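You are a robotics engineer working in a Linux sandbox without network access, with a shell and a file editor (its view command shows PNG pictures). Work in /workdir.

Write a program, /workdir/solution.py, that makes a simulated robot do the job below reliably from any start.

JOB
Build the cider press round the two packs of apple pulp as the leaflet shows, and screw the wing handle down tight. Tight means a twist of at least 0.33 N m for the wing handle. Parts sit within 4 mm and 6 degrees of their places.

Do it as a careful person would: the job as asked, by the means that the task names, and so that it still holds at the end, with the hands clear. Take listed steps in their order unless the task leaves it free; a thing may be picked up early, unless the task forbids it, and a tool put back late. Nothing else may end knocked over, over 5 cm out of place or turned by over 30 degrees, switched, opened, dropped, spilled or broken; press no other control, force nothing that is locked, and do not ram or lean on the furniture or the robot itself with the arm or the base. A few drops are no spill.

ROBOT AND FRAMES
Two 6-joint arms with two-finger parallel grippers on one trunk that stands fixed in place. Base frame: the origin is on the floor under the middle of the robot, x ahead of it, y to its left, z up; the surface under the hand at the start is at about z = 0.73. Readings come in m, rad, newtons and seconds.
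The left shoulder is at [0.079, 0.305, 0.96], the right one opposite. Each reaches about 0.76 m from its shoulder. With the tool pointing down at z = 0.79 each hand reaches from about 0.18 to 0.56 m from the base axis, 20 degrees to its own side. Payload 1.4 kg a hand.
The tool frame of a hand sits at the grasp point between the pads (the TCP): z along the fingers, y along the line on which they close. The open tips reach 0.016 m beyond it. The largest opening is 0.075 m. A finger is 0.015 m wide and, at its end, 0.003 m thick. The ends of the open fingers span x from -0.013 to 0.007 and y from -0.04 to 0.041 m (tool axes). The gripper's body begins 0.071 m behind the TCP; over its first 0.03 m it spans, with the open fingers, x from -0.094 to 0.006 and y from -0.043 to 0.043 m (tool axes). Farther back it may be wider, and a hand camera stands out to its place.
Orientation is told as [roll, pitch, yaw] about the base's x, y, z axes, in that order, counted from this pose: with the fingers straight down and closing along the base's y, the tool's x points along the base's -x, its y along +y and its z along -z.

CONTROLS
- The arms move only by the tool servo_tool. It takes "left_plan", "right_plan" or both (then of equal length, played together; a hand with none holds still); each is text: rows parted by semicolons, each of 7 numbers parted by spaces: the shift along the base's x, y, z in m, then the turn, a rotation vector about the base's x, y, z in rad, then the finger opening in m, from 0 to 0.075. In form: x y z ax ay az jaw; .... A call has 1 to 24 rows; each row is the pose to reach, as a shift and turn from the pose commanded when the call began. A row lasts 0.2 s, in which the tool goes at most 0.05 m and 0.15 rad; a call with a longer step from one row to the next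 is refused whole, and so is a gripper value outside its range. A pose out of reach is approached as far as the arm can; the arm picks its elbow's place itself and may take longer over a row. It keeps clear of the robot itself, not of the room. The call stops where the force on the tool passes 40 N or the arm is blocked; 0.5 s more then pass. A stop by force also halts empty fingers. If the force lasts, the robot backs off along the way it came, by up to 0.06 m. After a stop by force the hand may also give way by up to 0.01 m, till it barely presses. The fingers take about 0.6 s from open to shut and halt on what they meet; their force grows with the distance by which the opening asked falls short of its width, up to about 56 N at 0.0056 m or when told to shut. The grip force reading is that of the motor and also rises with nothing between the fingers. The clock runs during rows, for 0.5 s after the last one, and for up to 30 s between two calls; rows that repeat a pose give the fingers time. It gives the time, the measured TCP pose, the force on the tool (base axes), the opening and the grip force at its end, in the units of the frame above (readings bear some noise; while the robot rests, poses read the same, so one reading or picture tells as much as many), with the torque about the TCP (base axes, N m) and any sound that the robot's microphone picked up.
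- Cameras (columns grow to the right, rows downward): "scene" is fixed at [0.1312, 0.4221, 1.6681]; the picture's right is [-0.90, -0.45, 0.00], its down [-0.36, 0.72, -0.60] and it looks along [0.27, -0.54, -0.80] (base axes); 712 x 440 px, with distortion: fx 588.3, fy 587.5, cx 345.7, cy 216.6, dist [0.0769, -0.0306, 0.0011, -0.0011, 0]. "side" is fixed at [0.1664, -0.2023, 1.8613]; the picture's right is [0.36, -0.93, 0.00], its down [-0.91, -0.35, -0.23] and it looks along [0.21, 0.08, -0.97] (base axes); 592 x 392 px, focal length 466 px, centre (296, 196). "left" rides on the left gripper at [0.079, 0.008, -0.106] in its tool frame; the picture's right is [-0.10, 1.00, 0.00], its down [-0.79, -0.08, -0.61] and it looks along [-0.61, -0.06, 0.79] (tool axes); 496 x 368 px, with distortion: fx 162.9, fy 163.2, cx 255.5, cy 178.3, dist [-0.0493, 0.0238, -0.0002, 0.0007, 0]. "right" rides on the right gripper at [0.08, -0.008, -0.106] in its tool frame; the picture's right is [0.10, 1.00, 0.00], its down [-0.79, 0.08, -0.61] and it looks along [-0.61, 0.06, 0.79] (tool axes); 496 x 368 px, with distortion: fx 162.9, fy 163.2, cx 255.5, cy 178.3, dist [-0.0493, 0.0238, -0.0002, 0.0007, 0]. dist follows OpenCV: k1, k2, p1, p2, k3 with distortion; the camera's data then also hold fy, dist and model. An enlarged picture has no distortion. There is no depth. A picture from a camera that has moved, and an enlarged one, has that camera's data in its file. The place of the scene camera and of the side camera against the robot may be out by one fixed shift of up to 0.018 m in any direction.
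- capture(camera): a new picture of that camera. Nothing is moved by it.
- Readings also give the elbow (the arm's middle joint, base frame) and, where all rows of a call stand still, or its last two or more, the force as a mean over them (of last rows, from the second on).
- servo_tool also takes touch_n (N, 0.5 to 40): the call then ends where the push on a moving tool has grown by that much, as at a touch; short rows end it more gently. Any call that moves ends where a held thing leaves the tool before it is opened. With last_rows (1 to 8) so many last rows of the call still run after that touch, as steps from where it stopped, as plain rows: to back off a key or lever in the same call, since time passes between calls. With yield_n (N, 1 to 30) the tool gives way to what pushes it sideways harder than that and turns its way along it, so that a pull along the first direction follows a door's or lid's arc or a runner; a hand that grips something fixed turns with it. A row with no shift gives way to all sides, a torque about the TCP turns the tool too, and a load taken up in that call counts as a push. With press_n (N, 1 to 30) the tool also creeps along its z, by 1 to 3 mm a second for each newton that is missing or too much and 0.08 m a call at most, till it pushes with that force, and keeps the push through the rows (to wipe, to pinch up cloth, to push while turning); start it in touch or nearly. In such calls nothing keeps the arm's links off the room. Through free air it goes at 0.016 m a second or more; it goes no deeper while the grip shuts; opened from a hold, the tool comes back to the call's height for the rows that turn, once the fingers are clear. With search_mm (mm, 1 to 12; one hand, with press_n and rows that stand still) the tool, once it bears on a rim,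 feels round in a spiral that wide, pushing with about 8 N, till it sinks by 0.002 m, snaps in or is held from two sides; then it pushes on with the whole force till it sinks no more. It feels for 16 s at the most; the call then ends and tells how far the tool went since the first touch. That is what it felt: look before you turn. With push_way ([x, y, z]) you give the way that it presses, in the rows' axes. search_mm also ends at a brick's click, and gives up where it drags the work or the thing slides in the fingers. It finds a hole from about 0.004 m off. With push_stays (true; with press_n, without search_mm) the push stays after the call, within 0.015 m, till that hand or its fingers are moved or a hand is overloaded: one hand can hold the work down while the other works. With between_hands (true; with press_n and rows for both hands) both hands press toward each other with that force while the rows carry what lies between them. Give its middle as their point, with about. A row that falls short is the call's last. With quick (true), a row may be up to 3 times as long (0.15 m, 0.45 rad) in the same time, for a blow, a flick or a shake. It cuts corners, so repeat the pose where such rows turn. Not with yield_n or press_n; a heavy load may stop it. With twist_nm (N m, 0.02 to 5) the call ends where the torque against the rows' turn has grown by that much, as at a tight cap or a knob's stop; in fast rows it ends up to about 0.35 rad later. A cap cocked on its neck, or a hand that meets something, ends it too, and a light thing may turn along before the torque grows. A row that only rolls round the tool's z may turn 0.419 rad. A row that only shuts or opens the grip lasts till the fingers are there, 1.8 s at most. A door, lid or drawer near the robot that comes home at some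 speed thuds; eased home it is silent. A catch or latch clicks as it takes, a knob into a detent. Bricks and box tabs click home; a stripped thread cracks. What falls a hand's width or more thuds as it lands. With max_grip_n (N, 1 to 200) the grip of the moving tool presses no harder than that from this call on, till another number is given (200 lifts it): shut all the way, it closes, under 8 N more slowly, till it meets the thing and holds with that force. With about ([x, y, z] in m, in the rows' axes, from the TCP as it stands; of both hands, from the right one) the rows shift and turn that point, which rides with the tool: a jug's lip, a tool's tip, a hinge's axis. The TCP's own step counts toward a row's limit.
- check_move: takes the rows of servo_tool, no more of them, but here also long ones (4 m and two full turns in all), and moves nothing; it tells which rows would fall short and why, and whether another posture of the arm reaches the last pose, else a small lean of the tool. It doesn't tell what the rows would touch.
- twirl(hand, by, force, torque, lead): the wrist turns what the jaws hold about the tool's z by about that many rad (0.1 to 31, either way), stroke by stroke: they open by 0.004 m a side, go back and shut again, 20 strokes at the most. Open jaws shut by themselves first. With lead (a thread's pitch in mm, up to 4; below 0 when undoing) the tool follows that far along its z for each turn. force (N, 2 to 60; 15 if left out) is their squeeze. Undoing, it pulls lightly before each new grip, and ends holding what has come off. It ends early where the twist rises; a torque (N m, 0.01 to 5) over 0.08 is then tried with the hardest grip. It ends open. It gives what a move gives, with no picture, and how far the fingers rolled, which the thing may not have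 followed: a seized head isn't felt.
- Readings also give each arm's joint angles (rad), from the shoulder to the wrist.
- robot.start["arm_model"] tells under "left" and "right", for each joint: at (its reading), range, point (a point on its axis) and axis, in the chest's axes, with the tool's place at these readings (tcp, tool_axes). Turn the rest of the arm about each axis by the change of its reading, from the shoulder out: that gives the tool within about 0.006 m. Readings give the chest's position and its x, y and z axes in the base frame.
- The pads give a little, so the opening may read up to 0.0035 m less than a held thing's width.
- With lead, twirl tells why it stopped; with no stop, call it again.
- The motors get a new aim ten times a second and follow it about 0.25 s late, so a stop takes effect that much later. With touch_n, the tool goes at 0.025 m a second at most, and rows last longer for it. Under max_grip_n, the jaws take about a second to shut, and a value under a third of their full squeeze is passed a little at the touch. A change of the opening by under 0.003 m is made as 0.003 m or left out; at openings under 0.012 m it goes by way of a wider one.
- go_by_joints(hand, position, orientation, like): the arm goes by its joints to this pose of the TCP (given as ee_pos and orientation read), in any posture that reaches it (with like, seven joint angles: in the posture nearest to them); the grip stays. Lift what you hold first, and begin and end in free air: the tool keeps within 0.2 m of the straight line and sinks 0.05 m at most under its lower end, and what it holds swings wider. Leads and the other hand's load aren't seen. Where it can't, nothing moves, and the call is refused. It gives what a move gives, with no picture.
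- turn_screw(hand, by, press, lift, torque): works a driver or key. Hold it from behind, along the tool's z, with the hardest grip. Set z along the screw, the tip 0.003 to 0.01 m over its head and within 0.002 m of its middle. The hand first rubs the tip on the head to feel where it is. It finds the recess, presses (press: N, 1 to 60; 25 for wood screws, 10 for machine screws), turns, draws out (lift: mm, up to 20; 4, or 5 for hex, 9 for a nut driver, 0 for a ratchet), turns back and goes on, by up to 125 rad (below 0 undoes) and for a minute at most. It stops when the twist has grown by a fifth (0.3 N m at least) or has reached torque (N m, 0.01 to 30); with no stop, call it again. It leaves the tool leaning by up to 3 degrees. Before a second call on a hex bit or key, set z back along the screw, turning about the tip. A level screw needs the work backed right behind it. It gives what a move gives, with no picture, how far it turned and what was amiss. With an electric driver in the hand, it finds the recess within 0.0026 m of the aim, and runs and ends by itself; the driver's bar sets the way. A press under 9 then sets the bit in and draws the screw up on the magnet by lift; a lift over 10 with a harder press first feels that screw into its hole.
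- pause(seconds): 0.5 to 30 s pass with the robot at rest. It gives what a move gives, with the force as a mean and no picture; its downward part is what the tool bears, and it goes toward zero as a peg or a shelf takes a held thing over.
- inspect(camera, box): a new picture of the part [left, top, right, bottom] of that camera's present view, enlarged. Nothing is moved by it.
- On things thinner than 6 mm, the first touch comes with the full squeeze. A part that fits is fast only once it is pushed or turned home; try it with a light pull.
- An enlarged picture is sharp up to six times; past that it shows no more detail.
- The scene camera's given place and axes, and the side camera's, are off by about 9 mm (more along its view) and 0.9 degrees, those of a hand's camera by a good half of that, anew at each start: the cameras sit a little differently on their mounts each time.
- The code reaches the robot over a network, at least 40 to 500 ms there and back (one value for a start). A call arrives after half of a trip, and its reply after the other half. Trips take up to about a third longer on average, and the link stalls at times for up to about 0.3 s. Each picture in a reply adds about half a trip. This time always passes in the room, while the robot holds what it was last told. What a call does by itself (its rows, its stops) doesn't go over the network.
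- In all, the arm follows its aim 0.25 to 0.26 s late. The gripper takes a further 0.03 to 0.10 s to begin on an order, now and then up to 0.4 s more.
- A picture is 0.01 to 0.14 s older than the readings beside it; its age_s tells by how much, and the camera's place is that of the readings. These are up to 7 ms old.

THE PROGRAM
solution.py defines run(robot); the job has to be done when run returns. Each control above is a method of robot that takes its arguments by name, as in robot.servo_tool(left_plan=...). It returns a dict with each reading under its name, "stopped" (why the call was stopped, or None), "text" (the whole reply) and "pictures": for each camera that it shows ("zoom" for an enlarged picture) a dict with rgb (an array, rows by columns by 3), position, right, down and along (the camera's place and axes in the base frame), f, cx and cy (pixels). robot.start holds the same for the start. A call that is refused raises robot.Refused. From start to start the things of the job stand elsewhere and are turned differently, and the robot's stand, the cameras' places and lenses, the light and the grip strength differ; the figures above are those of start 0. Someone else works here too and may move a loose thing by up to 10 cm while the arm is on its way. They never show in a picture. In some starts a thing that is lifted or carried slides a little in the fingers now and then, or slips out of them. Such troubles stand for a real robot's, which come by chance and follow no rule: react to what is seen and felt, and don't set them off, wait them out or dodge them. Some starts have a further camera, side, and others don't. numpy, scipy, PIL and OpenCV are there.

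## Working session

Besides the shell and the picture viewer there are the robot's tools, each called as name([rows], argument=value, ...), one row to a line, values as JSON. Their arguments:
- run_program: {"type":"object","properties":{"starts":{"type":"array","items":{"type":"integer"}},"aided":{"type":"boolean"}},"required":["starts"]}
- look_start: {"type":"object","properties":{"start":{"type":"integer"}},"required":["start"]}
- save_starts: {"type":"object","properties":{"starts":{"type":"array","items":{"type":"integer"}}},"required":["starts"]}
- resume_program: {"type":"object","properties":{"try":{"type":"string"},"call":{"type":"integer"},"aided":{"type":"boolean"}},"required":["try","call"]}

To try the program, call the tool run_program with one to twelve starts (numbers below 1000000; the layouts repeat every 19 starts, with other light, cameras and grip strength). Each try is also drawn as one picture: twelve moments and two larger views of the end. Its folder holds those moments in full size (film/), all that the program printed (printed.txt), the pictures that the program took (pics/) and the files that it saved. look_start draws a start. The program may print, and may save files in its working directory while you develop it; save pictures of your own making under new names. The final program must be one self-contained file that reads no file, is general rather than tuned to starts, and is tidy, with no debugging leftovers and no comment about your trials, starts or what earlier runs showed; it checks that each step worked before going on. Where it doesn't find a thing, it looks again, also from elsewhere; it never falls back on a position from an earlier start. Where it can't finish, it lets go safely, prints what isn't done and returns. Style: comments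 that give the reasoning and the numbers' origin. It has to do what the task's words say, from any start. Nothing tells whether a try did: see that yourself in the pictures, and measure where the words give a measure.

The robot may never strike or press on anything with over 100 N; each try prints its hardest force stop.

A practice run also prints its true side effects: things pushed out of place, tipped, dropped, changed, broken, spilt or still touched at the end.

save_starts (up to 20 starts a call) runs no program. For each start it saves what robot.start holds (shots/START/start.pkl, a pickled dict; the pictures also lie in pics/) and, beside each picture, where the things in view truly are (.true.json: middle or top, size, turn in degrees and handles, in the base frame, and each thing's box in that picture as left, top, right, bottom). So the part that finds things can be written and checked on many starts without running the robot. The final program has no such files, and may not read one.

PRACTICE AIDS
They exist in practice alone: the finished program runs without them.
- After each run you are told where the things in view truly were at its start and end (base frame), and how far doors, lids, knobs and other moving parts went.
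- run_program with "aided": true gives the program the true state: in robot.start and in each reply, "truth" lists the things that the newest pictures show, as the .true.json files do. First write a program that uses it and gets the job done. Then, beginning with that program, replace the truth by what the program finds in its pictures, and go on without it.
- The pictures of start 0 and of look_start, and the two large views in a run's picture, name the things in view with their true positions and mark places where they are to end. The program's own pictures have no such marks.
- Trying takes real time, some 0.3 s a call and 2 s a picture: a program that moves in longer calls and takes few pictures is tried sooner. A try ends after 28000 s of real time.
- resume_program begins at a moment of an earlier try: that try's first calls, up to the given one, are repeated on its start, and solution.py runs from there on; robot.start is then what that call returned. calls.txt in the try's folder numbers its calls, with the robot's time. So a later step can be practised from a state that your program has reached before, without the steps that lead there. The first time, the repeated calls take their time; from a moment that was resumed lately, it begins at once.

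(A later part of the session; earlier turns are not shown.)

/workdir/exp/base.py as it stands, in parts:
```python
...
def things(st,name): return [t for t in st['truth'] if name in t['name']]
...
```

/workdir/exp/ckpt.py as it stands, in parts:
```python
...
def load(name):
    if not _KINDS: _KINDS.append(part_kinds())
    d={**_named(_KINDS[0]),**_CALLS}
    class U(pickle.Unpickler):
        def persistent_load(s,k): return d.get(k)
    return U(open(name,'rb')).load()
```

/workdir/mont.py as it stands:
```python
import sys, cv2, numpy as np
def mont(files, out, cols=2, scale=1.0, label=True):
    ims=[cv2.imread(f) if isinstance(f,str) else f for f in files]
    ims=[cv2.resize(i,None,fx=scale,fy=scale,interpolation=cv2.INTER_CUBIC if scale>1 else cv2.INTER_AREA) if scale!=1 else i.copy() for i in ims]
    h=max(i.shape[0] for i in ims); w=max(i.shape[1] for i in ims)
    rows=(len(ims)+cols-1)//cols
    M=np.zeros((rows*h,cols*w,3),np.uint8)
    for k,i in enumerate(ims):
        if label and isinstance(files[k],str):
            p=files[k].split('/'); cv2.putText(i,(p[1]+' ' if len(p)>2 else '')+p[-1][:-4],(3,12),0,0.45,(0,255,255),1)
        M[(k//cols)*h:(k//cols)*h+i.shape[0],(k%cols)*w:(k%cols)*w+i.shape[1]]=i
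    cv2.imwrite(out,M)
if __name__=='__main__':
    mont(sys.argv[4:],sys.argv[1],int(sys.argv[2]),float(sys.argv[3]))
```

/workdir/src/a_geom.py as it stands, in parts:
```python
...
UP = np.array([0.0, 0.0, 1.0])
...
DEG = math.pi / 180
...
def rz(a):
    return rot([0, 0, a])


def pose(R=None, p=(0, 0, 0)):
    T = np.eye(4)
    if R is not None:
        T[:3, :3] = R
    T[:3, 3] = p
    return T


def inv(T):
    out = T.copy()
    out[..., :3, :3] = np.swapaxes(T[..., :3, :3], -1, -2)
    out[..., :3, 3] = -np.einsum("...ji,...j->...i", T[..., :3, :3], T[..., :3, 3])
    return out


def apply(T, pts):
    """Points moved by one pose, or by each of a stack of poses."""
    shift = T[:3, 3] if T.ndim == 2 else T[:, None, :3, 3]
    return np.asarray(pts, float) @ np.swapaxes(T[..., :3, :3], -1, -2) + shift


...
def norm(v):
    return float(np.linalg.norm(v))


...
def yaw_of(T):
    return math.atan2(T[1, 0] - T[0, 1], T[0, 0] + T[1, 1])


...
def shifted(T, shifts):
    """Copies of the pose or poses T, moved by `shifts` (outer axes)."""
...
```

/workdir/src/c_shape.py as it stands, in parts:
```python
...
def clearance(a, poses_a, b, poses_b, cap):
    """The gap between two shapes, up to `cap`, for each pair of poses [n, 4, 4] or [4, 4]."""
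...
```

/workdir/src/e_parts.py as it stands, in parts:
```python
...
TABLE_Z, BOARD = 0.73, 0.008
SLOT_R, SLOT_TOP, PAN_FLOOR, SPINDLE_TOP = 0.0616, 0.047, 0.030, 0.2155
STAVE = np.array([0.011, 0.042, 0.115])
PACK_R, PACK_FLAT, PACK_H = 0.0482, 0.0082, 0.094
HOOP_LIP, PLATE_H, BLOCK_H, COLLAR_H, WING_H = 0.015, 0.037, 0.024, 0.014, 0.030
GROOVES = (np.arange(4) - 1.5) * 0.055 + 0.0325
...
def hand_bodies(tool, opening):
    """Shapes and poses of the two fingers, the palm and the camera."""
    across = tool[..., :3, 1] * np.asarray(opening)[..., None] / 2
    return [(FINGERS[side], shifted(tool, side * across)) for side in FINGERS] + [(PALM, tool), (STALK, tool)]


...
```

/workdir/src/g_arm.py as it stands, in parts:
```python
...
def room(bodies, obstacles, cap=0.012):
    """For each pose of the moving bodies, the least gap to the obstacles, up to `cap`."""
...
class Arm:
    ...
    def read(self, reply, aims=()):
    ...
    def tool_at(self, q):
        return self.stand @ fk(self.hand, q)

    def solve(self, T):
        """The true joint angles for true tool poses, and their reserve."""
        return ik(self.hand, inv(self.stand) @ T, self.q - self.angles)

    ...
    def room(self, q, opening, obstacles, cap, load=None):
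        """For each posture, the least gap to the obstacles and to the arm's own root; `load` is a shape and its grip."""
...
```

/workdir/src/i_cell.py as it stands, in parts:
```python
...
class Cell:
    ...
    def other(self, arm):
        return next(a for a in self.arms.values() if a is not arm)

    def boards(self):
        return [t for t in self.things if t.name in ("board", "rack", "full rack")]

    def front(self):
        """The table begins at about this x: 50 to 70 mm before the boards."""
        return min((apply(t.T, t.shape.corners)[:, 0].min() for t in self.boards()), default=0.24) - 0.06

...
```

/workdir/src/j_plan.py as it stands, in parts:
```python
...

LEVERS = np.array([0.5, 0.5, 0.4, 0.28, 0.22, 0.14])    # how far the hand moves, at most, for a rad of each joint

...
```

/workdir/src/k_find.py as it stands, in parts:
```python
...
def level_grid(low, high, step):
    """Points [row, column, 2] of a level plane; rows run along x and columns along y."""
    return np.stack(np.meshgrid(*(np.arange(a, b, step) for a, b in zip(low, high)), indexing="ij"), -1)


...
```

```bash
cd /workdir && python3 - <<'E'
s=open('src/j_plan.py').read()
i=s.index("LEVERS = np.array")
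open('src/j_route.py','w').write("# ------------------------------------------------------------ moving the arms\n"+s[i:])
import os; os.rename('src/j_plan.py','/tmp/old_j_plan.py')
E
cat > src/l_plan.py <<'E'


# ------------------------------------------------------------------ planning
class Seat:
    """Where a part belongs, as a pose in the pan's frame.

    `entry` is the height over that pose at which the part meets what guides it,
    and `drops` are the heights from which it may be let go.
    """

    def __init__(self, name, z, entry, drops, yaw=0.0, out=0.0):
        self.name, self.entry, self.drops = name, entry, drops
        self.local = pose(rz(yaw), rz(yaw) @ [out, 0, z])
        # It arrives over its place, and a little farther out if it has to stand beside something.
        self.aside = 0.012 * self.local[:3, 0] * (name in ("pack", "stave", "plate"))
        self.rise = 0.014 + (SPINDLE_TOP - z if name == "hoop" else entry)


def leaflet_steps():
    """The seats of the leaflet's steps 2 to 8. Heights follow from stacking the parts on the pan's floor."""
    walls, hoop, plates = SLOT_TOP - PAN_FLOOR, PAN_FLOOR + STAVE[2] - HOOP_LIP, PAN_FLOOR + PACK_H
    block = plates + PLATE_H
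    collar = block + BLOCK_H
    return [[Seat("pack", PAN_FLOOR, walls, [0.001, 0.005], a) for a in (0, math.pi)],
            [Seat("stave", PAN_FLOOR, walls, [0.001, 0.005, 0.009], (k + 0.5) * math.pi / 4, SLOT_R) for k in range(8)],
            [Seat("hoop", hoop, HOOP_LIP, [0.001, 0.005])],
            [Seat("plate", plates, hoop + 0.018 - plates, [0.001, 0.006, 0.012], a) for a in (0, math.pi)],
            [Seat("block", block, SPINDLE_TOP - block, [0.001, 0.008, 0.016])],
            [Seat("collar", collar, SPINDLE_TOP - collar, [0.001, 0.008, 0.016])],
            [Seat("wing", SPINDLE_TOP - 0.004, 0.004, [0.0])]]


def tightness(gaps):
    """The cost of passing that close to something; the hands are known to about a millimetre."""
    return np.where(gaps > 0.001, 2 * (1 - gaps / 0.008) ** 2, np.inf)


class Station:
    """A place where a part is taken or left, and what each arm's grips cost there.

    The part has the pose `local` in `base` (None: the base frame), or any of its
    `turns` from there. It comes and goes by way of the shift `lift`, and may be
    let go from the heights `drops`. At first only the arm's reach is reckoned
    with; `examine` then tells what the obstacles leave.
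    """

    def __init__(self, thing, base, local, obstacles, lift, drops=(0.0,), toll=0.0, seat=None):
        self.thing, self.kind, self.base, self.local, self.seat = thing, thing.kind, base, local, seat
        self.obstacles, self.lift, self.drops = obstacles, lift, drops
        self.turns, self.tolls = self.kind.turns, np.full(len(self.kind.turns), toll)
        self.tables, self.ways = {}, {}

    @property
    def T(self):
        return self.base.T @ self.local if self.base else self.local

    def table(self, arm):
        """The costs [turn, grip]."""
        if arm not in self.tables:
            tools = (self.T @ self.turns)[:, None] @ self.kind.tools
            reserve = np.minimum(arm.solve(tools)[1], arm.solve(shifted(tools, self.lift))[1])
            reserve[tools[..., 2, 2] > 0.3] = 0
            costs = 2 * np.maximum(1 - reserve / 0.35, 0) ** 2 + self.tolls[:, None]
            self.tables[arm] = np.where(reserve > 0.05, costs, np.inf)
        return self.tables[arm]

    def costs(self, arm):
        # The obstacles are likely to add something.
        return self.table(arm).min(0) + 0.4 * (arm not in self.ways)

    def examine(self, arm):
        """Find for each grip the best opening, height of release and way off, and what they cost."""
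        table = self.table(arm)
        turn, grip = np.nonzero(np.isfinite(table))
        tools, widths = self.T @ self.turns[turn] @ self.kind.tools[grip], self.kind.widths[grip]
        with_part = self.obstacles + [(self.kind.shape, self.T)]

        def cost_of(rows, shifts, openings, obstacles):
            costs = np.zeros(len(rows))
            for shift in shifts:
                q, reserve = arm.solve(shifted(tools[rows], shift))
                costs[reserve < 0.03] = np.inf
                if (left := np.isfinite(costs)).any():
                    costs[left] = np.maximum(costs[left], tightness(arm.room(q[left], openings[left], obstacles, 0.008)))
            return costs

        best, drop, opening = np.full(len(grip), np.inf), np.zeros(len(grip)), widths.copy()
        rows = np.arange(len(grip))
        rows = rows[np.isfinite(cost_of(rows, [self.drops[-1] * UP], widths + 0.007, with_part))]
        for height, (spare, extra) in itertools.product(self.drops, ((0.022, 0), (0.013, 0.1), (0.007, 0.2))):
            todo = rows[best[rows] > extra + 60 * height]
            wide = np.minimum(widths[todo] + spare, 0.075)
            costs = cost_of(todo, [height * UP], wide, with_part) + extra + 60 * height
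            better = costs < best[todo]
            best[todo[better]], drop[todo[better]], opening[todo[better]] = costs[better], height, wide[better]
        low = drop[rows, None] * UP
        best[rows] += 0.5 * cost_of(rows, [self.lift[2] * UP / 2, self.lift], widths[rows], self.obstacles)
        # Open fingers come and go along themselves, or from above.
        passage, off = np.full(len(grip), np.inf), np.zeros((len(grip), 3))
        for extra, way in ((0, -0.05 * tools[:, :3, 2]), (0.15, np.tile(0.045 * UP, (len(grip), 1)))):
            todo = np.nonzero(np.isfinite(best) & (passage > extra))[0]
            low = drop[todo, None] * UP
            costs = 0.5 * cost_of(todo, [low + s * way[todo] for s in (0.25, 0.55, 1)], opening[todo], with_part) + extra
            better = todo[costs < passage[todo]]
            passage[todo], off[better] = np.minimum(costs, passage[todo]), way[better]
        table[turn, grip] += best + passage
        self.ways[arm] = {key: way for key, *way in zip(zip(turn, grip), drop, opening, off)}


class Call:
    """An arm's call at a station with one of the part's grips."""

    def __init__(self, station, arm, grip):
        turn = station.table(arm)[:, grip].argmin()
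        self.station, self.arm, self.turn = station, arm, station.turns[turn]
        self.grip, self.width = station.kind.tools[grip], station.kind.widths[grip]
        self.drop, self.opening, self.off = station.ways[arm][turn, grip]

    def postures(self):
        """The arm's postures at the station, lifted from it, and clear of it."""
        tool = self.station.T @ self.turn @ self.grip
        return self.arm.solve(shifted(tool, [np.zeros(3), self.station.lift, self.off, self.off + 0.05 * UP]))[0]


def source(cell, thing):
    """The station at which a thing now is."""
    lift = UP * (0.04 if thing.name == "stave" else 0.025)
    return Station(thing, thing, np.eye(4), cell.obstacles(skip=[thing]), lift)


def goal(cell, thing, seat, more=()):
    obstacles = cell.obstacles(skip=[thing]) + list(more)
    lift = seat.rise * UP + cell.pan.T[:3, :3] @ seat.aside
    return Station(thing, cell.pan, seat.local, obstacles, lift, seat.drops, seat=seat)


def rests(cell, thing):
    """Stations at which a part may be stood up to be taken anew: a stave in a groove, the others on a board or the table."""
    obstacles, shape = cell.obstacles(skip=[thing]), thing.shape
    loose = [(t.shape, t.T) for t in cell.things if t is not thing and t not in cell.boards()]
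    if thing.name == "stave":
        base = next(t for t in cell.boards() if t.name == "rack")
        places = [(base, pose(None, [x, y, BOARD])) for x in GROOVES for y in (-0.055, -0.02, 0.02, 0.055)]
    else:
        corners = np.vstack([apply(board.T, board.shape.corners)[:, :2] for board in cell.boards()])
        places = []
        for spot in level_grid((cell.front() + 0.04, corners[:, 1].min()), corners.max(0), 0.04).reshape(-1, 2):
            for yaw in np.arange(0, 360 / len(thing.kind.turns), 30):
                T = pose(rz(yaw * DEG), [*spot, TABLE_Z]) @ pose(None, -shape.middle * [1, 1, 0])
                foot = apply(T, shape.points[shape.points[:, 2] < 0.004])
                beyond = [(np.abs(apply(inv(board.T), foot))[:, :2] - board.shape.high[:2]).max(1) for board in cell.boards()]
                if np.min(beyond) > 0.01 and foot[:, 0].min() > cell.front() + 0.025:
                    places.append((cell.pan, inv(cell.pan.T) @ T))
                for board, out in zip(cell.boards(), beyond):
                    on = shifted(T, (board.T[2, 3] + BOARD - TABLE_Z) * UP)
                    if out.max() < -0.004 and clearance(shape, shifted(on, 0.012 * UP), board.shape, board.T, 0.01)[0] >= 0.01:
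                        places.append((board, inv(board.T) @ on))
    if not places:
        return []
    free = room([(shape, np.array([base.T @ local for base, local in places]))], loose, 0.015) >= 0.015
    lift = UP * (0.04 if thing.name == "stave" else 0.025)
    return [Station(thing, base, local, obstacles, lift, [0.001], 1.2) for base, local in itertools.compress(places, free)]


def cheapest(arms, starts, between, ends, stops):
    """The cheapest way from one of `starts` to one of `ends`, by up to `stops` of the stations `between`.

    Returns its cost and its legs (station, station, arm, grip).
    """
    grips = starts[0].kind.costs
    reached, best = [(0.0, [], station) for station in starts], (np.inf, [])
    for _ in range(stops + 1):
        onward = {}
        for arm in arms:
            leaving = np.array([cost + station.costs(arm) for cost, _, station in reached])
            first, held = leaving.argmin(0), leaving.min(0) + grips
            for station in between + ends:
                costs = held + station.costs(arm)
                grip = costs.argmin()
                if costs[grip] < onward.get(station, (np.inf,))[0]:
                    _, legs, before = reached[first[grip]]
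                    onward[station] = costs[grip], legs + [(before, station, arm, grip)]
        best = min([best] + [onward[end] for end in ends if end in onward], key=lambda way: way[0])
        if not (reached := [(*onward[station], station) for station in between if station in onward]):
            break
    return best


def plan(cell, things, seat):
    """The next leg, as two calls, of the best way to bring one of the things to a seat; None if there is none."""
    arms, best = list(cell.arms.values()), (np.inf, [])
    starts, ends = [source(cell, thing) for thing in things], [goal(cell, things[0], seat)]
    for stops in (0, 2):
        between = rests(cell, things[0]) if stops else []
        for _ in range(60):
            cost, legs = cheapest(arms, starts, between, ends, stops)
            unsure = [(station, arm) for *stations, arm, _ in legs for station in stations if arm not in station.ways]
            if not unsure:
                best = cost, legs
                break
            station, arm = min(unsure, key=lambda one: one[0] in between)
            station.examine(arm)
        # Setting down costs more than this.
        if best[0] < 3.5:
            break
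    return best


def stave_order(cell, seats):
    """The last stave must go where there is room between all the others, and so on backward."""
    stave = next(t for t in cell.things if t.name == "stave" and not t.fitted)
    order, left = [], list(seats)
    while left:
        costs = []
        for seat in left:
            station = goal(cell, stave, seat, [(stave.shape, cell.pan.T @ other.local) for other in left if other is not seat])
            for arm in cell.arms.values():
                station.examine(arm)
            costs.append(min((station.costs(arm) + stave.kind.costs).min() for arm in cell.arms.values()))
        easy = [left[k] for k in np.argsort(costs) if costs[k] <= min(costs) + 0.5]
        order, left = easy[::-1] + order, [seat for seat in left if seat not in easy]
        print(np.round(costs, 1))
    return order
E
cat > /tmp/p2.py <<'E'
exec(open('/workdir/devlib.py').read())
import time
def desc(c):
    T=c.station.T@c.turn@c.grip; return '%s e%d o%d d%d c%.1f'%(np.round(T[:2,3],2),math.asin(-T[2,2])/DEG,(c.opening-c.width)*1000,c.drop*1000,c.cost)
for s in map(int,sys.argv[1:]):
    c,sc=load('/workdir/scenes/%d.pkl'%s); T0=time.time()
    print('=====',s,np.round(c.pan.T[:2,3],2))
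    for step in leaflet_steps():
        t0=time.time()
        if step[0].name=='stave': step=stave_order(c,step); print('order %.0fs'%(time.time()-t0))
        for seat in step:
            t0=time.time(); things=[t for t in c.things if t.name==seat.name and not t.fitted]
            cost,legs=plan(c,things,seat); out=[]
            for a,b,arm,g in legs:
                ca,cb=Call(a,arm,g),Call(b,arm,g); ca.cost=a.costs(arm)[g]; cb.cost=b.costs(arm)[g]
                out.append('%s w%d z%d: %s > %s'%(arm.hand[0],ca.width*1000,1000*apply(ca.grip,[0,0,.006])[2],desc(ca),desc(cb)))
            print(seat.name,int(yaw_of(seat.local)/DEG),'%.1f %.0fs'%(cost,time.time()-t0),' || '.join(out),flush=True)
            t=legs[0][0].thing if legs else things[0]; t.local=c.pan.T@seat.local; t.fitted=True
    print('total %.0fs'%(time.time()-T0))
E
export OMP_NUM_THREADS=1 OPENBLAS_NUM_THREADS=1; (python3 /tmp/p2.py 2 > /tmp/a.txt 2>&1 & python3 /tmp/p2.py 10 > /tmp/b.txt 2>&1; wait); cat /tmp/a.txt /tmp/b.txt
```

```text
===== 2 [ 0.51 -0.13]
pack 0 1.1 3s r w37 z84: [0.42 0.09] e59 o22 d0 c0.0 > [ 0.53 -0.16] e59 o22 d1 c0.1
pack 180 1.9 1s l w37 z84: [0.4  0.31] e38 o22 d0 c0.0 > [ 0.48 -0.1 ] e37 o12 d5 c0.9
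[1.  0.9 0.9 0.8 0.7 0.8 0.9 0.8]
order 11s
stave 22 0.8 1s l w11 z106: [0.51 0.25] e30 o22 d0 c0.0 > [ 0.56 -0.11] e29 o22 d5 c0.4
stave 112 0.5 2s l w42 z98: [0.45 0.15] e22 o22 d0 c0.0 > [ 0.49 -0.07] e22 o22 d1 c0.1
stave -67 0.7 2s r w11 z106: [0.45 0.24] e22 o22 d0 c0.0 > [ 0.52 -0.19] e22 o22 d5 c0.3
stave 67 0.9 1s l w11 z106: [0.51 0.16] e37 o22 d0 c0.0 > [ 0.53 -0.07] e37 o22 d5 c0.5
stave -112 1.1 1s l w11 z106: [0.57 0.18] e30 o22 d0 c0.0 > [ 0.46 -0.18] e29 o22 d5 c0.4
stave -22 3.9 1s l w42 z98: [0.62 0.17] e22 o22 d0 c0.0 > [0.45 0.14] e22 o22 d1 c1.3 || r w11 z106: [0.46 0.14] e37 o22 d1 c1.4 > [ 0.56 -0.16] e37 o22 d5 c0.4
stave 157 2.9 1s l w11 z106: [0.56 0.26] e22 o22 d0 c1.4 > [ 0.45 -0.1 ] e22 o22 d9 c1.0
stave -157 3.7 3s l w42 z98: [0.61 0.26] e22 o22 d0 c0.0 > [0.45 0.14] e22 o22 d1 c1.3 || l w11 z106: [0.46 0.15] e37 o22 d1 c1.3 > [ 0.45 -0.14] e37 o22 d5 c0.4
hoop 0 1.2 0s r w5 z32: [ 0.56 -0.44] e60 o22 d0 c0.8 > [ 0.5 -0.2] e59 o22 d5 c0.4
plate 0 2.1 1s r w59 z28: [ 0.44 -0.45] e34 o15 d0 c0.5 > [ 0.53 -0.13] e37 o15 d12 c1.4
plate 180 2.5 1s r w15 z28: [ 0.45 -0.32] e86 o21 d0 c0.3 > [ 0.48 -0.15] e89 o21 d12 c1.7
block 0 0.4 0s r w36 z15: [ 0.57 -0.48] e52 o22 d0 c0.3 > [ 0.5  -0.13] e52 o22 d1 c0.1
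collar 0 1.0 2s r w38 z14: [ 0.37 -0.47] e42 o22 d0 c0.3 > [ 0.5  -0.13] e44 o22 d1 c0.1
wing 0 0.5 0s r w30 z22: [ 0.35 -0.32] e44 o22 d0 c0.2 > [ 0.51 -0.13] e44 o22 d0 c0.1
total 30s
===== 10 [ 0.54 -0.25]
pack 0 4.7 1s r w37 z55: [ 0.4  -0.01] e78 o22 d0 c0.0 > [ 0.57 -0.27] e89 o22 d1 c3.7
pack 180 2.6 0s l w37 z84: [0.37 0.2 ] e14 o22 d0 c0.2 > [ 0.52 -0.22] e15 o6 d1 c1.4
[3.9 0.9 0.8 0.7 0.7 0.8 0.9 0.8]
[1.3]
order 10s
stave 22 1.6 0s r w42 z98: [0.46 0.06] e67 o22 d0 c0.0 > [ 0.6  -0.23] e67 o22 d9 c1.2
stave -67 0.7 1s r w11 z106: [0.46 0.14] e22 o22 d0 c0.0 > [ 0.56 -0.31] e22 o22 d5 c0.3
stave 67 0.7 2s r w11 z106: [0.51 0.05] e14 o22 d0 c0.0 > [ 0.56 -0.19] e14 o22 d1 c0.3
stave 112 0.7 1s r w11 z106: [0.51 0.14] e22 o22 d0 c0.0 > [ 0.51 -0.2 ] e22 o22 d5 c0.3
stave -112 0.6 1s r w11 z106: [0.57 0.05] e14 o22 d0 c0.0 > [ 0.52 -0.31] e14 o22 d1 c0.2
stave -22 2.1 1s r w11 z111: [0.57 0.16] e14 o22 d0 c0.1 > [ 0.6  -0.27] e14 o22 d9 c0.7
stave -157 2.7 3s r w11 z106: [0.62 0.04] e14 o22 d0 c1.2 > [ 0.48 -0.26] e14 o13 d5 c0.7
stave 157 3.7 2s l w42 z98: [0.62 0.15] e22 o22 d0 c0.0 > [0.45 0.05] e22 o22 d1 c1.3 || r w11 z105: [0.46 0.05] e52 o22 d1 c1.3 > [ 0.49 -0.23] e52 o22 d5 c0.4
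hoop 0 1.2 0s r w5 z32: [ 0.55 -0.53] e60 o22 d0 c0.8 > [ 0.54 -0.32] e59 o22 d5 c0.4
plate 0 2.1 1s r w59 z28: [ 0.42 -0.6 ] e34 o15 d0 c0.5 > [ 0.57 -0.25] e37 o15 d12 c1.4
plate 180 1.9 1s r w15 z28: [ 0.43 -0.47] e87 o21 d0 c0.3 > [ 0.51 -0.23] e89 o21 d12 c1.1
block 0 0.6 0s r w36 z15: [ 0.57 -0.58] e60 o22 d0 c0.6 > [ 0.54 -0.25] e59 o22 d1 c0.1
collar 0 1.0 2s r w38 z14: [ 0.33 -0.58] e44 o22 d0 c0.4 > [ 0.54 -0.25] e44 o22 d1 c0.1
wing 0 inf 6s 
total 34s
```

```bash
cd /workdir && python3 - <<'E'
p='src/l_plan.py'; s=open(p).read()
s=s.replace('''    def __init__(self, thing, base, local, obstacles, lift, drops=(0.0,), toll=0.0, seat=None):''','''    def __init__(self, thing, base, local, obstacles, lift, drops=(0.0,), tolls=0.0, turns=None, seat=None):''')
s=s.replace('''        self.turns, self.tolls = self.kind.turns, np.full(len(self.kind.turns), toll)
''','''        self.turns = self.kind.turns if turns is None else turns
        self.tolls = np.broadcast_to(tolls, len(self.turns))
''')
s=s.replace('''    return Station(thing, cell.pan, seat.local, obstacles, lift, seat.drops, seat=seat)''','''    # The wing handle may start on its thread at any turn.
    turns = cell.kinds["collar"].turns if seat.name == "wing" else None
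    return Station(thing, cell.pan, seat.local, obstacles, lift, seat.drops, turns=turns, seat=seat)''')
s=s.replace("        print(np.round(costs, 1))\n","")
s=s.replace('''        with_part = self.obstacles + [(self.kind.shape, self.T)]

        def cost_of(rows, shifts, openings, obstacles):
            costs = np.zeros(len(rows))
            for shift in shifts:
                q, reserve = arm.solve(shifted(tools[rows], shift))
                costs[reserve < 0.03] = np.inf
                if (left := np.isfinite(costs)).any():
                    costs[left] = np.maximum(costs[left], tightness(arm.room(q[left], openings[left], obstacles, 0.008)))
            return costs
''','''
        def cost_of(rows, shifts, openings, part_stays=True):
            costs, parts = np.zeros(len(rows)), self.T @ self.turns[turn[rows]]
            for shift in shifts:
                q, reserve = arm.solve(shifted(tools[rows], shift))
                costs[reserve < 0.03] = np.inf
                if (left := np.isfinite(costs)).any():
                    gaps = arm.room(q[left], openings[left], self.obstacles, 0.008)
                    for shape, poses in hand_bodies(arm.tool_at(q[left]), openings[left]) * part_stays:
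                        gaps = np.minimum(gaps, clearance(shape, poses, self.kind.shape, parts[left], 0.008))
                    costs[left] = np.maximum(costs[left], tightness(gaps))
            return costs
''').replace(", with_part)",")").replace("widths[rows], self.obstacles)","widths[rows], False)").replace("        low = drop[rows, None] * UP\n","")
open(p,'w').write(s)
E
export OMP_NUM_THREADS=1 OPENBLAS_NUM_THREADS=1; (python3 /tmp/p2.py 0 1 2 3 4 5 6 7 8 > /tmp/a.txt 2>&1 & python3 /tmp/p2.py 9 10 12 13 14 15 16 17 18 > /tmp/b.txt 2>&1; wait); cat /tmp/a.txt /tmp/b.txt | awk '/=====/{printf "\n%s %s %s: ",$2,$3,$4; next} /order|total/{next} {printf "%s%s%s ",substr($1,1,2),$3,(index($0,"||")?"*":"")}'
```

```text
0 [ 0.53: painf painf st0.8 st0.7 st0.9 st0.7 st0.9 st1.3 st1.1 st4.0 ho1.2 pl2.1 pl1.8 bl0.7 co0.4 wi0.2 
1 [ 0.43: pa4.0* pa4.2 st0.9 st0.5 st0.6 st1.4 st0.9 st1.0 st4.0 st3.7* ho1.2 pl2.1 pl2.9 bl0.5 co1.7 wi0.0 
2 [ 0.51: pa1.1 pa1.9 st0.8 st0.5 st0.7 st0.9 st1.1 st3.9* st2.9 st3.7* ho1.2 pl2.1 pl2.5 bl0.4 co1.0 wi0.1 
3 [0.48 0.04]: pa2.1 pa4.4* st0.7 st0.8 st0.9 st0.9 st3.9 st0.9 st0.9 st2.1 ho2.1 pl2.1 pl3.3 bl0.5 co2.1 wi1.5 
4 [0.54 0.03]: pa3.9* painf st0.5 st0.9 st0.9 st4.9* st4.9* st1.1 st3.8* st3.7* ho1.2 pl2.1 Trrecent Filine ouz%d: ~~ Filine T='%s ~~ Vadomain 
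9 [0.52 0.11]: pa1.2 pa1.8 st1.9 st0.9 st0.9 st0.9 st0.8 st2.9 st3.7* st3.7* ho1.3 pl2.1 pl4.4* bl3.5* co2.4 wi0.2 
10 [ 0.54: pa4.7 pa2.6 st1.6 st0.7 st0.7 st0.7 st0.6 st2.1 st2.7 st3.7* ho1.2 pl2.1 pl1.9 bl0.6 co1.0 wi0.1 
12 [0.45 0.14]: pa0.8 pa1.0 st0.8 st0.8 st0.8 st3.8 st0.8 st0.7 st0.7 st0.8 ho1.2 pl2.0 pl4.3* bl3.2* co1.1 wi0.3 
13 [0.51 0.2: pa1.0 pa1.0 st1.0 st0.9 st0.8 st0.7 st1.1 st1.3 st3.7* st3.7* ho1.2 pl2.2 pl2.0 bl3.3* co0.8 wi0.2 
14 [0.49 0.01]: pa1.3 pa4.4* st0.9 st0.5 st1.1 st5.3* st5.3* st1.6 st3.7* st3.7* ho1.2 pl2.1 pl2.3 bl0.5 co1.3 wi0.2 
15 [0.44 0.15]: pa1.5 pa1.1 st0.8 st0.8 st0.6 st2.3 st0.8 st0.7 st0.7 st0.8 ho1.2 pl1.8 pl4.4* bl3.3* co1.1 wiinf 
16 [0.49 0.17]: pa1.3 pa1.6 st0.9 st0.9 st0.9 st0.7 st3.8 st0.8 st1.8 st3.7* ho1.2 pl2.1 pl4.4* bl3.2* co1.0 wi0.7 
17 [ 0.46: pa1.2 pa3.6* st0.7 st0.5 st0.8 st0.6 st2.1 st0.8 st0.8 st1.3 ho1.2 pl2.1 pl2.0 bl0.6 co1.2 wiinf 
18 [0.53 0.07]: pa1.2 painf st4.8* st0.9 st0.5 st2.2 st0.9 st3.5* st3.7* st3.7* hoinf pl2.7 Trrecent Filine ouz%d: ~~ Filine T='%s ~~ Vadomain 
```

```bash
cd /workdir && python3 - <<'E'
p='src/l_plan.py'; s=open(p).read()
old=s[s.index("def rests(cell, thing):"):s.index("def cheapest(")]
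s=s.replace(old,'''def level_places(cell, kind):
    """Poses, each with its base, in which a part stands wholly on a board, or on the table between the boards."""
    shape, places = kind.shape, []
    corners = np.vstack([apply(board.T, board.shape.corners)[:, :2] for board in cell.boards()])
    spots = level_grid((cell.front(), corners[:, 1].min()), corners.max(0), 0.015).reshape(-1, 2)
    for yaw in np.arange(0, 360 / len(kind.turns), 30):
        T = shifted(pose(rz(yaw * DEG)) @ pose(None, -shape.middle * [1, 1, 0]), np.c_[spots, np.full(len(spots), TABLE_Z)])
        feet = apply(T, shape.points[shape.points[:, 2] < 0.004])
        beyond = [(np.abs(apply(inv(board.T), feet))[..., :2] - board.shape.high[:2]).max(2) for board in cell.boards()]
        places.append((cell.pan, T[(np.min(beyond, (0, 2)) > 0.01) & (feet[..., 0].min(1) > cell.front() + 0.025)]))
        for board, out in zip(cell.boards(), beyond):
            on = shifted(T[out.max(1) < -0.003], (board.T[2, 3] + BOARD - TABLE_Z) * UP)
            places.append((board, on[clearance(shape, shifted(on, 0.012 * UP), board.shape, board.T, 0.01) >= 0.01]))
    return places


def rests(cell, thing):
    """Stations at which a part may be stood up to be taken anew; for a stave, the rack's grooves."""
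    if thing.name == "stave":
        rack = next(t for t in cell.boards() if t.name == "rack")
        places = [(rack, shifted(rack.T, [rack.T[:3, :3] @ [x, y, BOARD] for y in (-0.055, -0.02, 0.02, 0.055)])) for x in GROOVES]
    else:
        places = level_places(cell, thing.kind)
    stations, obstacles = [], cell.obstacles(skip=[thing])
    loose = [(t.shape, t.T) for t in cell.things if t is not thing and t not in cell.boards()]
    for base, poses in places:
        gaps = room([(thing.shape, poses)], loose, 0.03) if len(poses) else np.zeros(0)
        # The roomiest ones, some way apart.
        while len(gaps) and gaps.max() > 0.01:
            T = poses[gaps.argmax()]
            stations.append(Station(thing, base, inv(base.T) @ T, obstacles, lift_of(thing), [0.001], 1.2))
            gaps[np.linalg.norm(poses[:, :3, 3] - T[:3, 3], axis=1) < (0.02 if thing.name == "stave" else 0.06)] = 0
    return stations


''')
s=s.replace('''def source(cell, thing):
    """The station at which a thing now is."""
    lift = UP * (0.04 if thing.name == "stave" else 0.025)
    return Station(thing, thing, np.eye(4), cell.obstacles(skip=[thing]), lift)''','''def lift_of(thing):
    return UP * (0.04 if thing.name == "stave" else 0.025)


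def source(cell, thing):
    """The station at which a thing now is."""
    return Station(thing, thing, np.eye(4), cell.obstacles(skip=[thing]), lift_of(thing))''')
open(p,'w').write(s)
E
sed -i 's/math.asin(-T\[2,2\])/math.asin(min(1,-T[2,2]))/' /tmp/p2.py
export OMP_NUM_THREADS=1 OPENBLAS_NUM_THREADS=1; (python3 /tmp/p2.py 4 5 6  > /tmp/a.txt 2>&1 & python3 /tmp/p2.py 7 8 18 > /tmp/b.txt 2>&1; wait); cat /tmp/a.txt /tmp/b.txt | awk '/=====/{printf "\n%s: ",$2; next} /order/{next} /total/{printf $2; next} {printf "%s%s%s ",substr($1,1,2),$3,(index($0,"||")?"*":"")}'; grep -A20 "== 18" /tmp/b.txt
```

```text
4: pa3.8* painf st0.5 st0.9 st0.9 st4.9* st4.9* st1.1 st3.8* st3.7* ho1.2 pl2.1 pl4.3* bl0.5 co2.1 wi0.3 46s
5: pa1.7 pa2.4 st0.9 st0.7 st0.8 st1.7 st0.9 st0.5 st3.8* st3.7* ho1.2 pl2.1 pl2.4 bl0.5 co1.2 wi0.2 45s
6: painf pa1.9 st2.5 st0.8 st0.5 st0.9 st0.9 st1.9 st3.7* st3.7* ho1.2 pl2.1 pl4.5* bl3.3* co0.9 wi0.2 41s
7: pa1.0 painf st1.0 st0.9 st0.9 st0.9 st0.8 st1.0 st1.6 st3.7* ho1.2 pl2.1 pl4.3* bl3.1* co1.0 wi0.1 43s
8: pa3.9* pa1.9 st0.9 st0.5 st1.0 st0.9 st1.0 st1.7 st3.8 st4.2* ho1.2 pl2.1 pl2.4 bl0.6 co0.5 wi0.2 42s
18: pa1.2 painf st4.8* st0.9 st0.5 st2.2 st0.9 st3.5* st3.7* st3.7* hoinf pl2.7 pl4.4* bl1.7 co1.1 wi0.3 40s===== 18 [0.53 0.07]
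pack 0 1.2 1s l w37 z74: [0.34 0.29] e23 o22 d0 c0.0 > [0.56 0.1 ] e22 o22 d1 c0.2
pack 180 inf 4s 
order 12s
stave -22 4.8 1s l w11 z85: [0.54 0.44] e59 o22 d0 c0.0 > [0.44 0.34] e60 o22 d1 c1.3 || r w11 z106: [0.45 0.31] e0 o22 d1 c2.0 > [0.59 0.03] e0 o22 d1 c0.7
stave -112 0.9 1s l w11 z105: [0.44 0.43] e52 o22 d0 c0.0 > [0.51 0.02] e52 o22 d9 c0.5
stave 112 0.5 2s l w42 z98: [0.48 0.44] e22 o22 d0 c0.0 > [0.51 0.13] e22 o22 d1 c0.1
stave -67 2.2 1s l w11 z106: [0.5  0.35] e37 o22 d0 c1.3 > [0.55 0.01] e37 o22 d5 c0.5
stave 67 0.9 1s l w11 z106: [0.44 0.35] e60 o22 d0 c0.0 > [0.55 0.13] e60 o22 d9 c0.5
stave 22 3.5 1s l w11 z65: [0.55 0.35] e82 o22 d0 c0.0 > [0.44 0.41] e82 o22 d1 c1.3 || l w11 z106: [0.44 0.4 ] e44 o22 d1 c1.3 > [0.59 0.1 ] e45 o22 d5 c0.4
stave 157 3.7 3s l w42 z98: [0.6  0.36] e30 o22 d0 c0.0 > [0.44 0.33] e30 o22 d1 c1.3 || l w11 z106: [0.44 0.33] e89 o22 d1 c1.3 > [0.48 0.1 ] e89 o22 d5 c0.4
stave -157 3.7 1s l w42 z98: [0.59 0.45] e22 o22 d0 c0.0 > [0.43 0.44] e22 o22 d1 c1.3 || l w11 z106: [0.43 0.44] e37 o22 d1 c1.3 > [0.48 0.05] e37 o22 d5 c0.4
hoop 0 inf 2s 
plate 0 2.7 1s r w59 z28: [ 0.36 -0.17] e36 o15 d0 c1.0 > [0.56 0.07] e37 o15 d12 c1.4
plate 180 4.4 4s r w15 z28: [ 0.45 -0.14] e88 o21 d0 c0.3 > [ 0.45 -0.18] e90 o21 d1 c1.4 || r w59 z28: [ 0.45 -0.18] e45 o12 d1 c1.6 > [0.5  0.07] e45 o15 d12 c0.8
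block 0 1.7 0s r w36 z14: [ 0.55 -0.28] e45 o22 d0 c0.4 > [0.5  0.07] e45 o22 d8 c0.7
collar 0 1.1 2s r w38 z14: [ 0.44 -0.26] e44 o22 d0 c0.3 > [0.53 0.07] e45 o22 d1 c0.1
wing 0 0.3 1s l w30 z22: [ 0.33 -0.09] e76 o22 d0 c0.1 > [0.53 0.07] e60 o22 d0 c0.0
total 40s
```

```bash
cd /workdir; wc -l src/*.py exp/*.py
```

```text
   120 src/a_geom.py
    80 src/b_kin.py
   207 src/c_shape.py
    88 src/d_view.py
   223 src/e_parts.py
   104 src/f_belief.py
   197 src/g_arm.py
   132 src/h_sight.py
   174 src/i_cell.py
   149 src/j_route.py
   322 src/k_find.py
   236 src/l_plan.py
    51 exp/base.py
    30 exp/ckpt.py
    71 exp/dev.py
    31 exp/e1.py
    46 exp/e2.py
    22 exp/e3.py
    24 exp/e4.py
    47 exp/e5.py
    26 exp/e6.py
    22 exp/e7.py
    11 exp/e8.py
    24 exp/e9.py
    13 exp/t1.py
  2450 total
```

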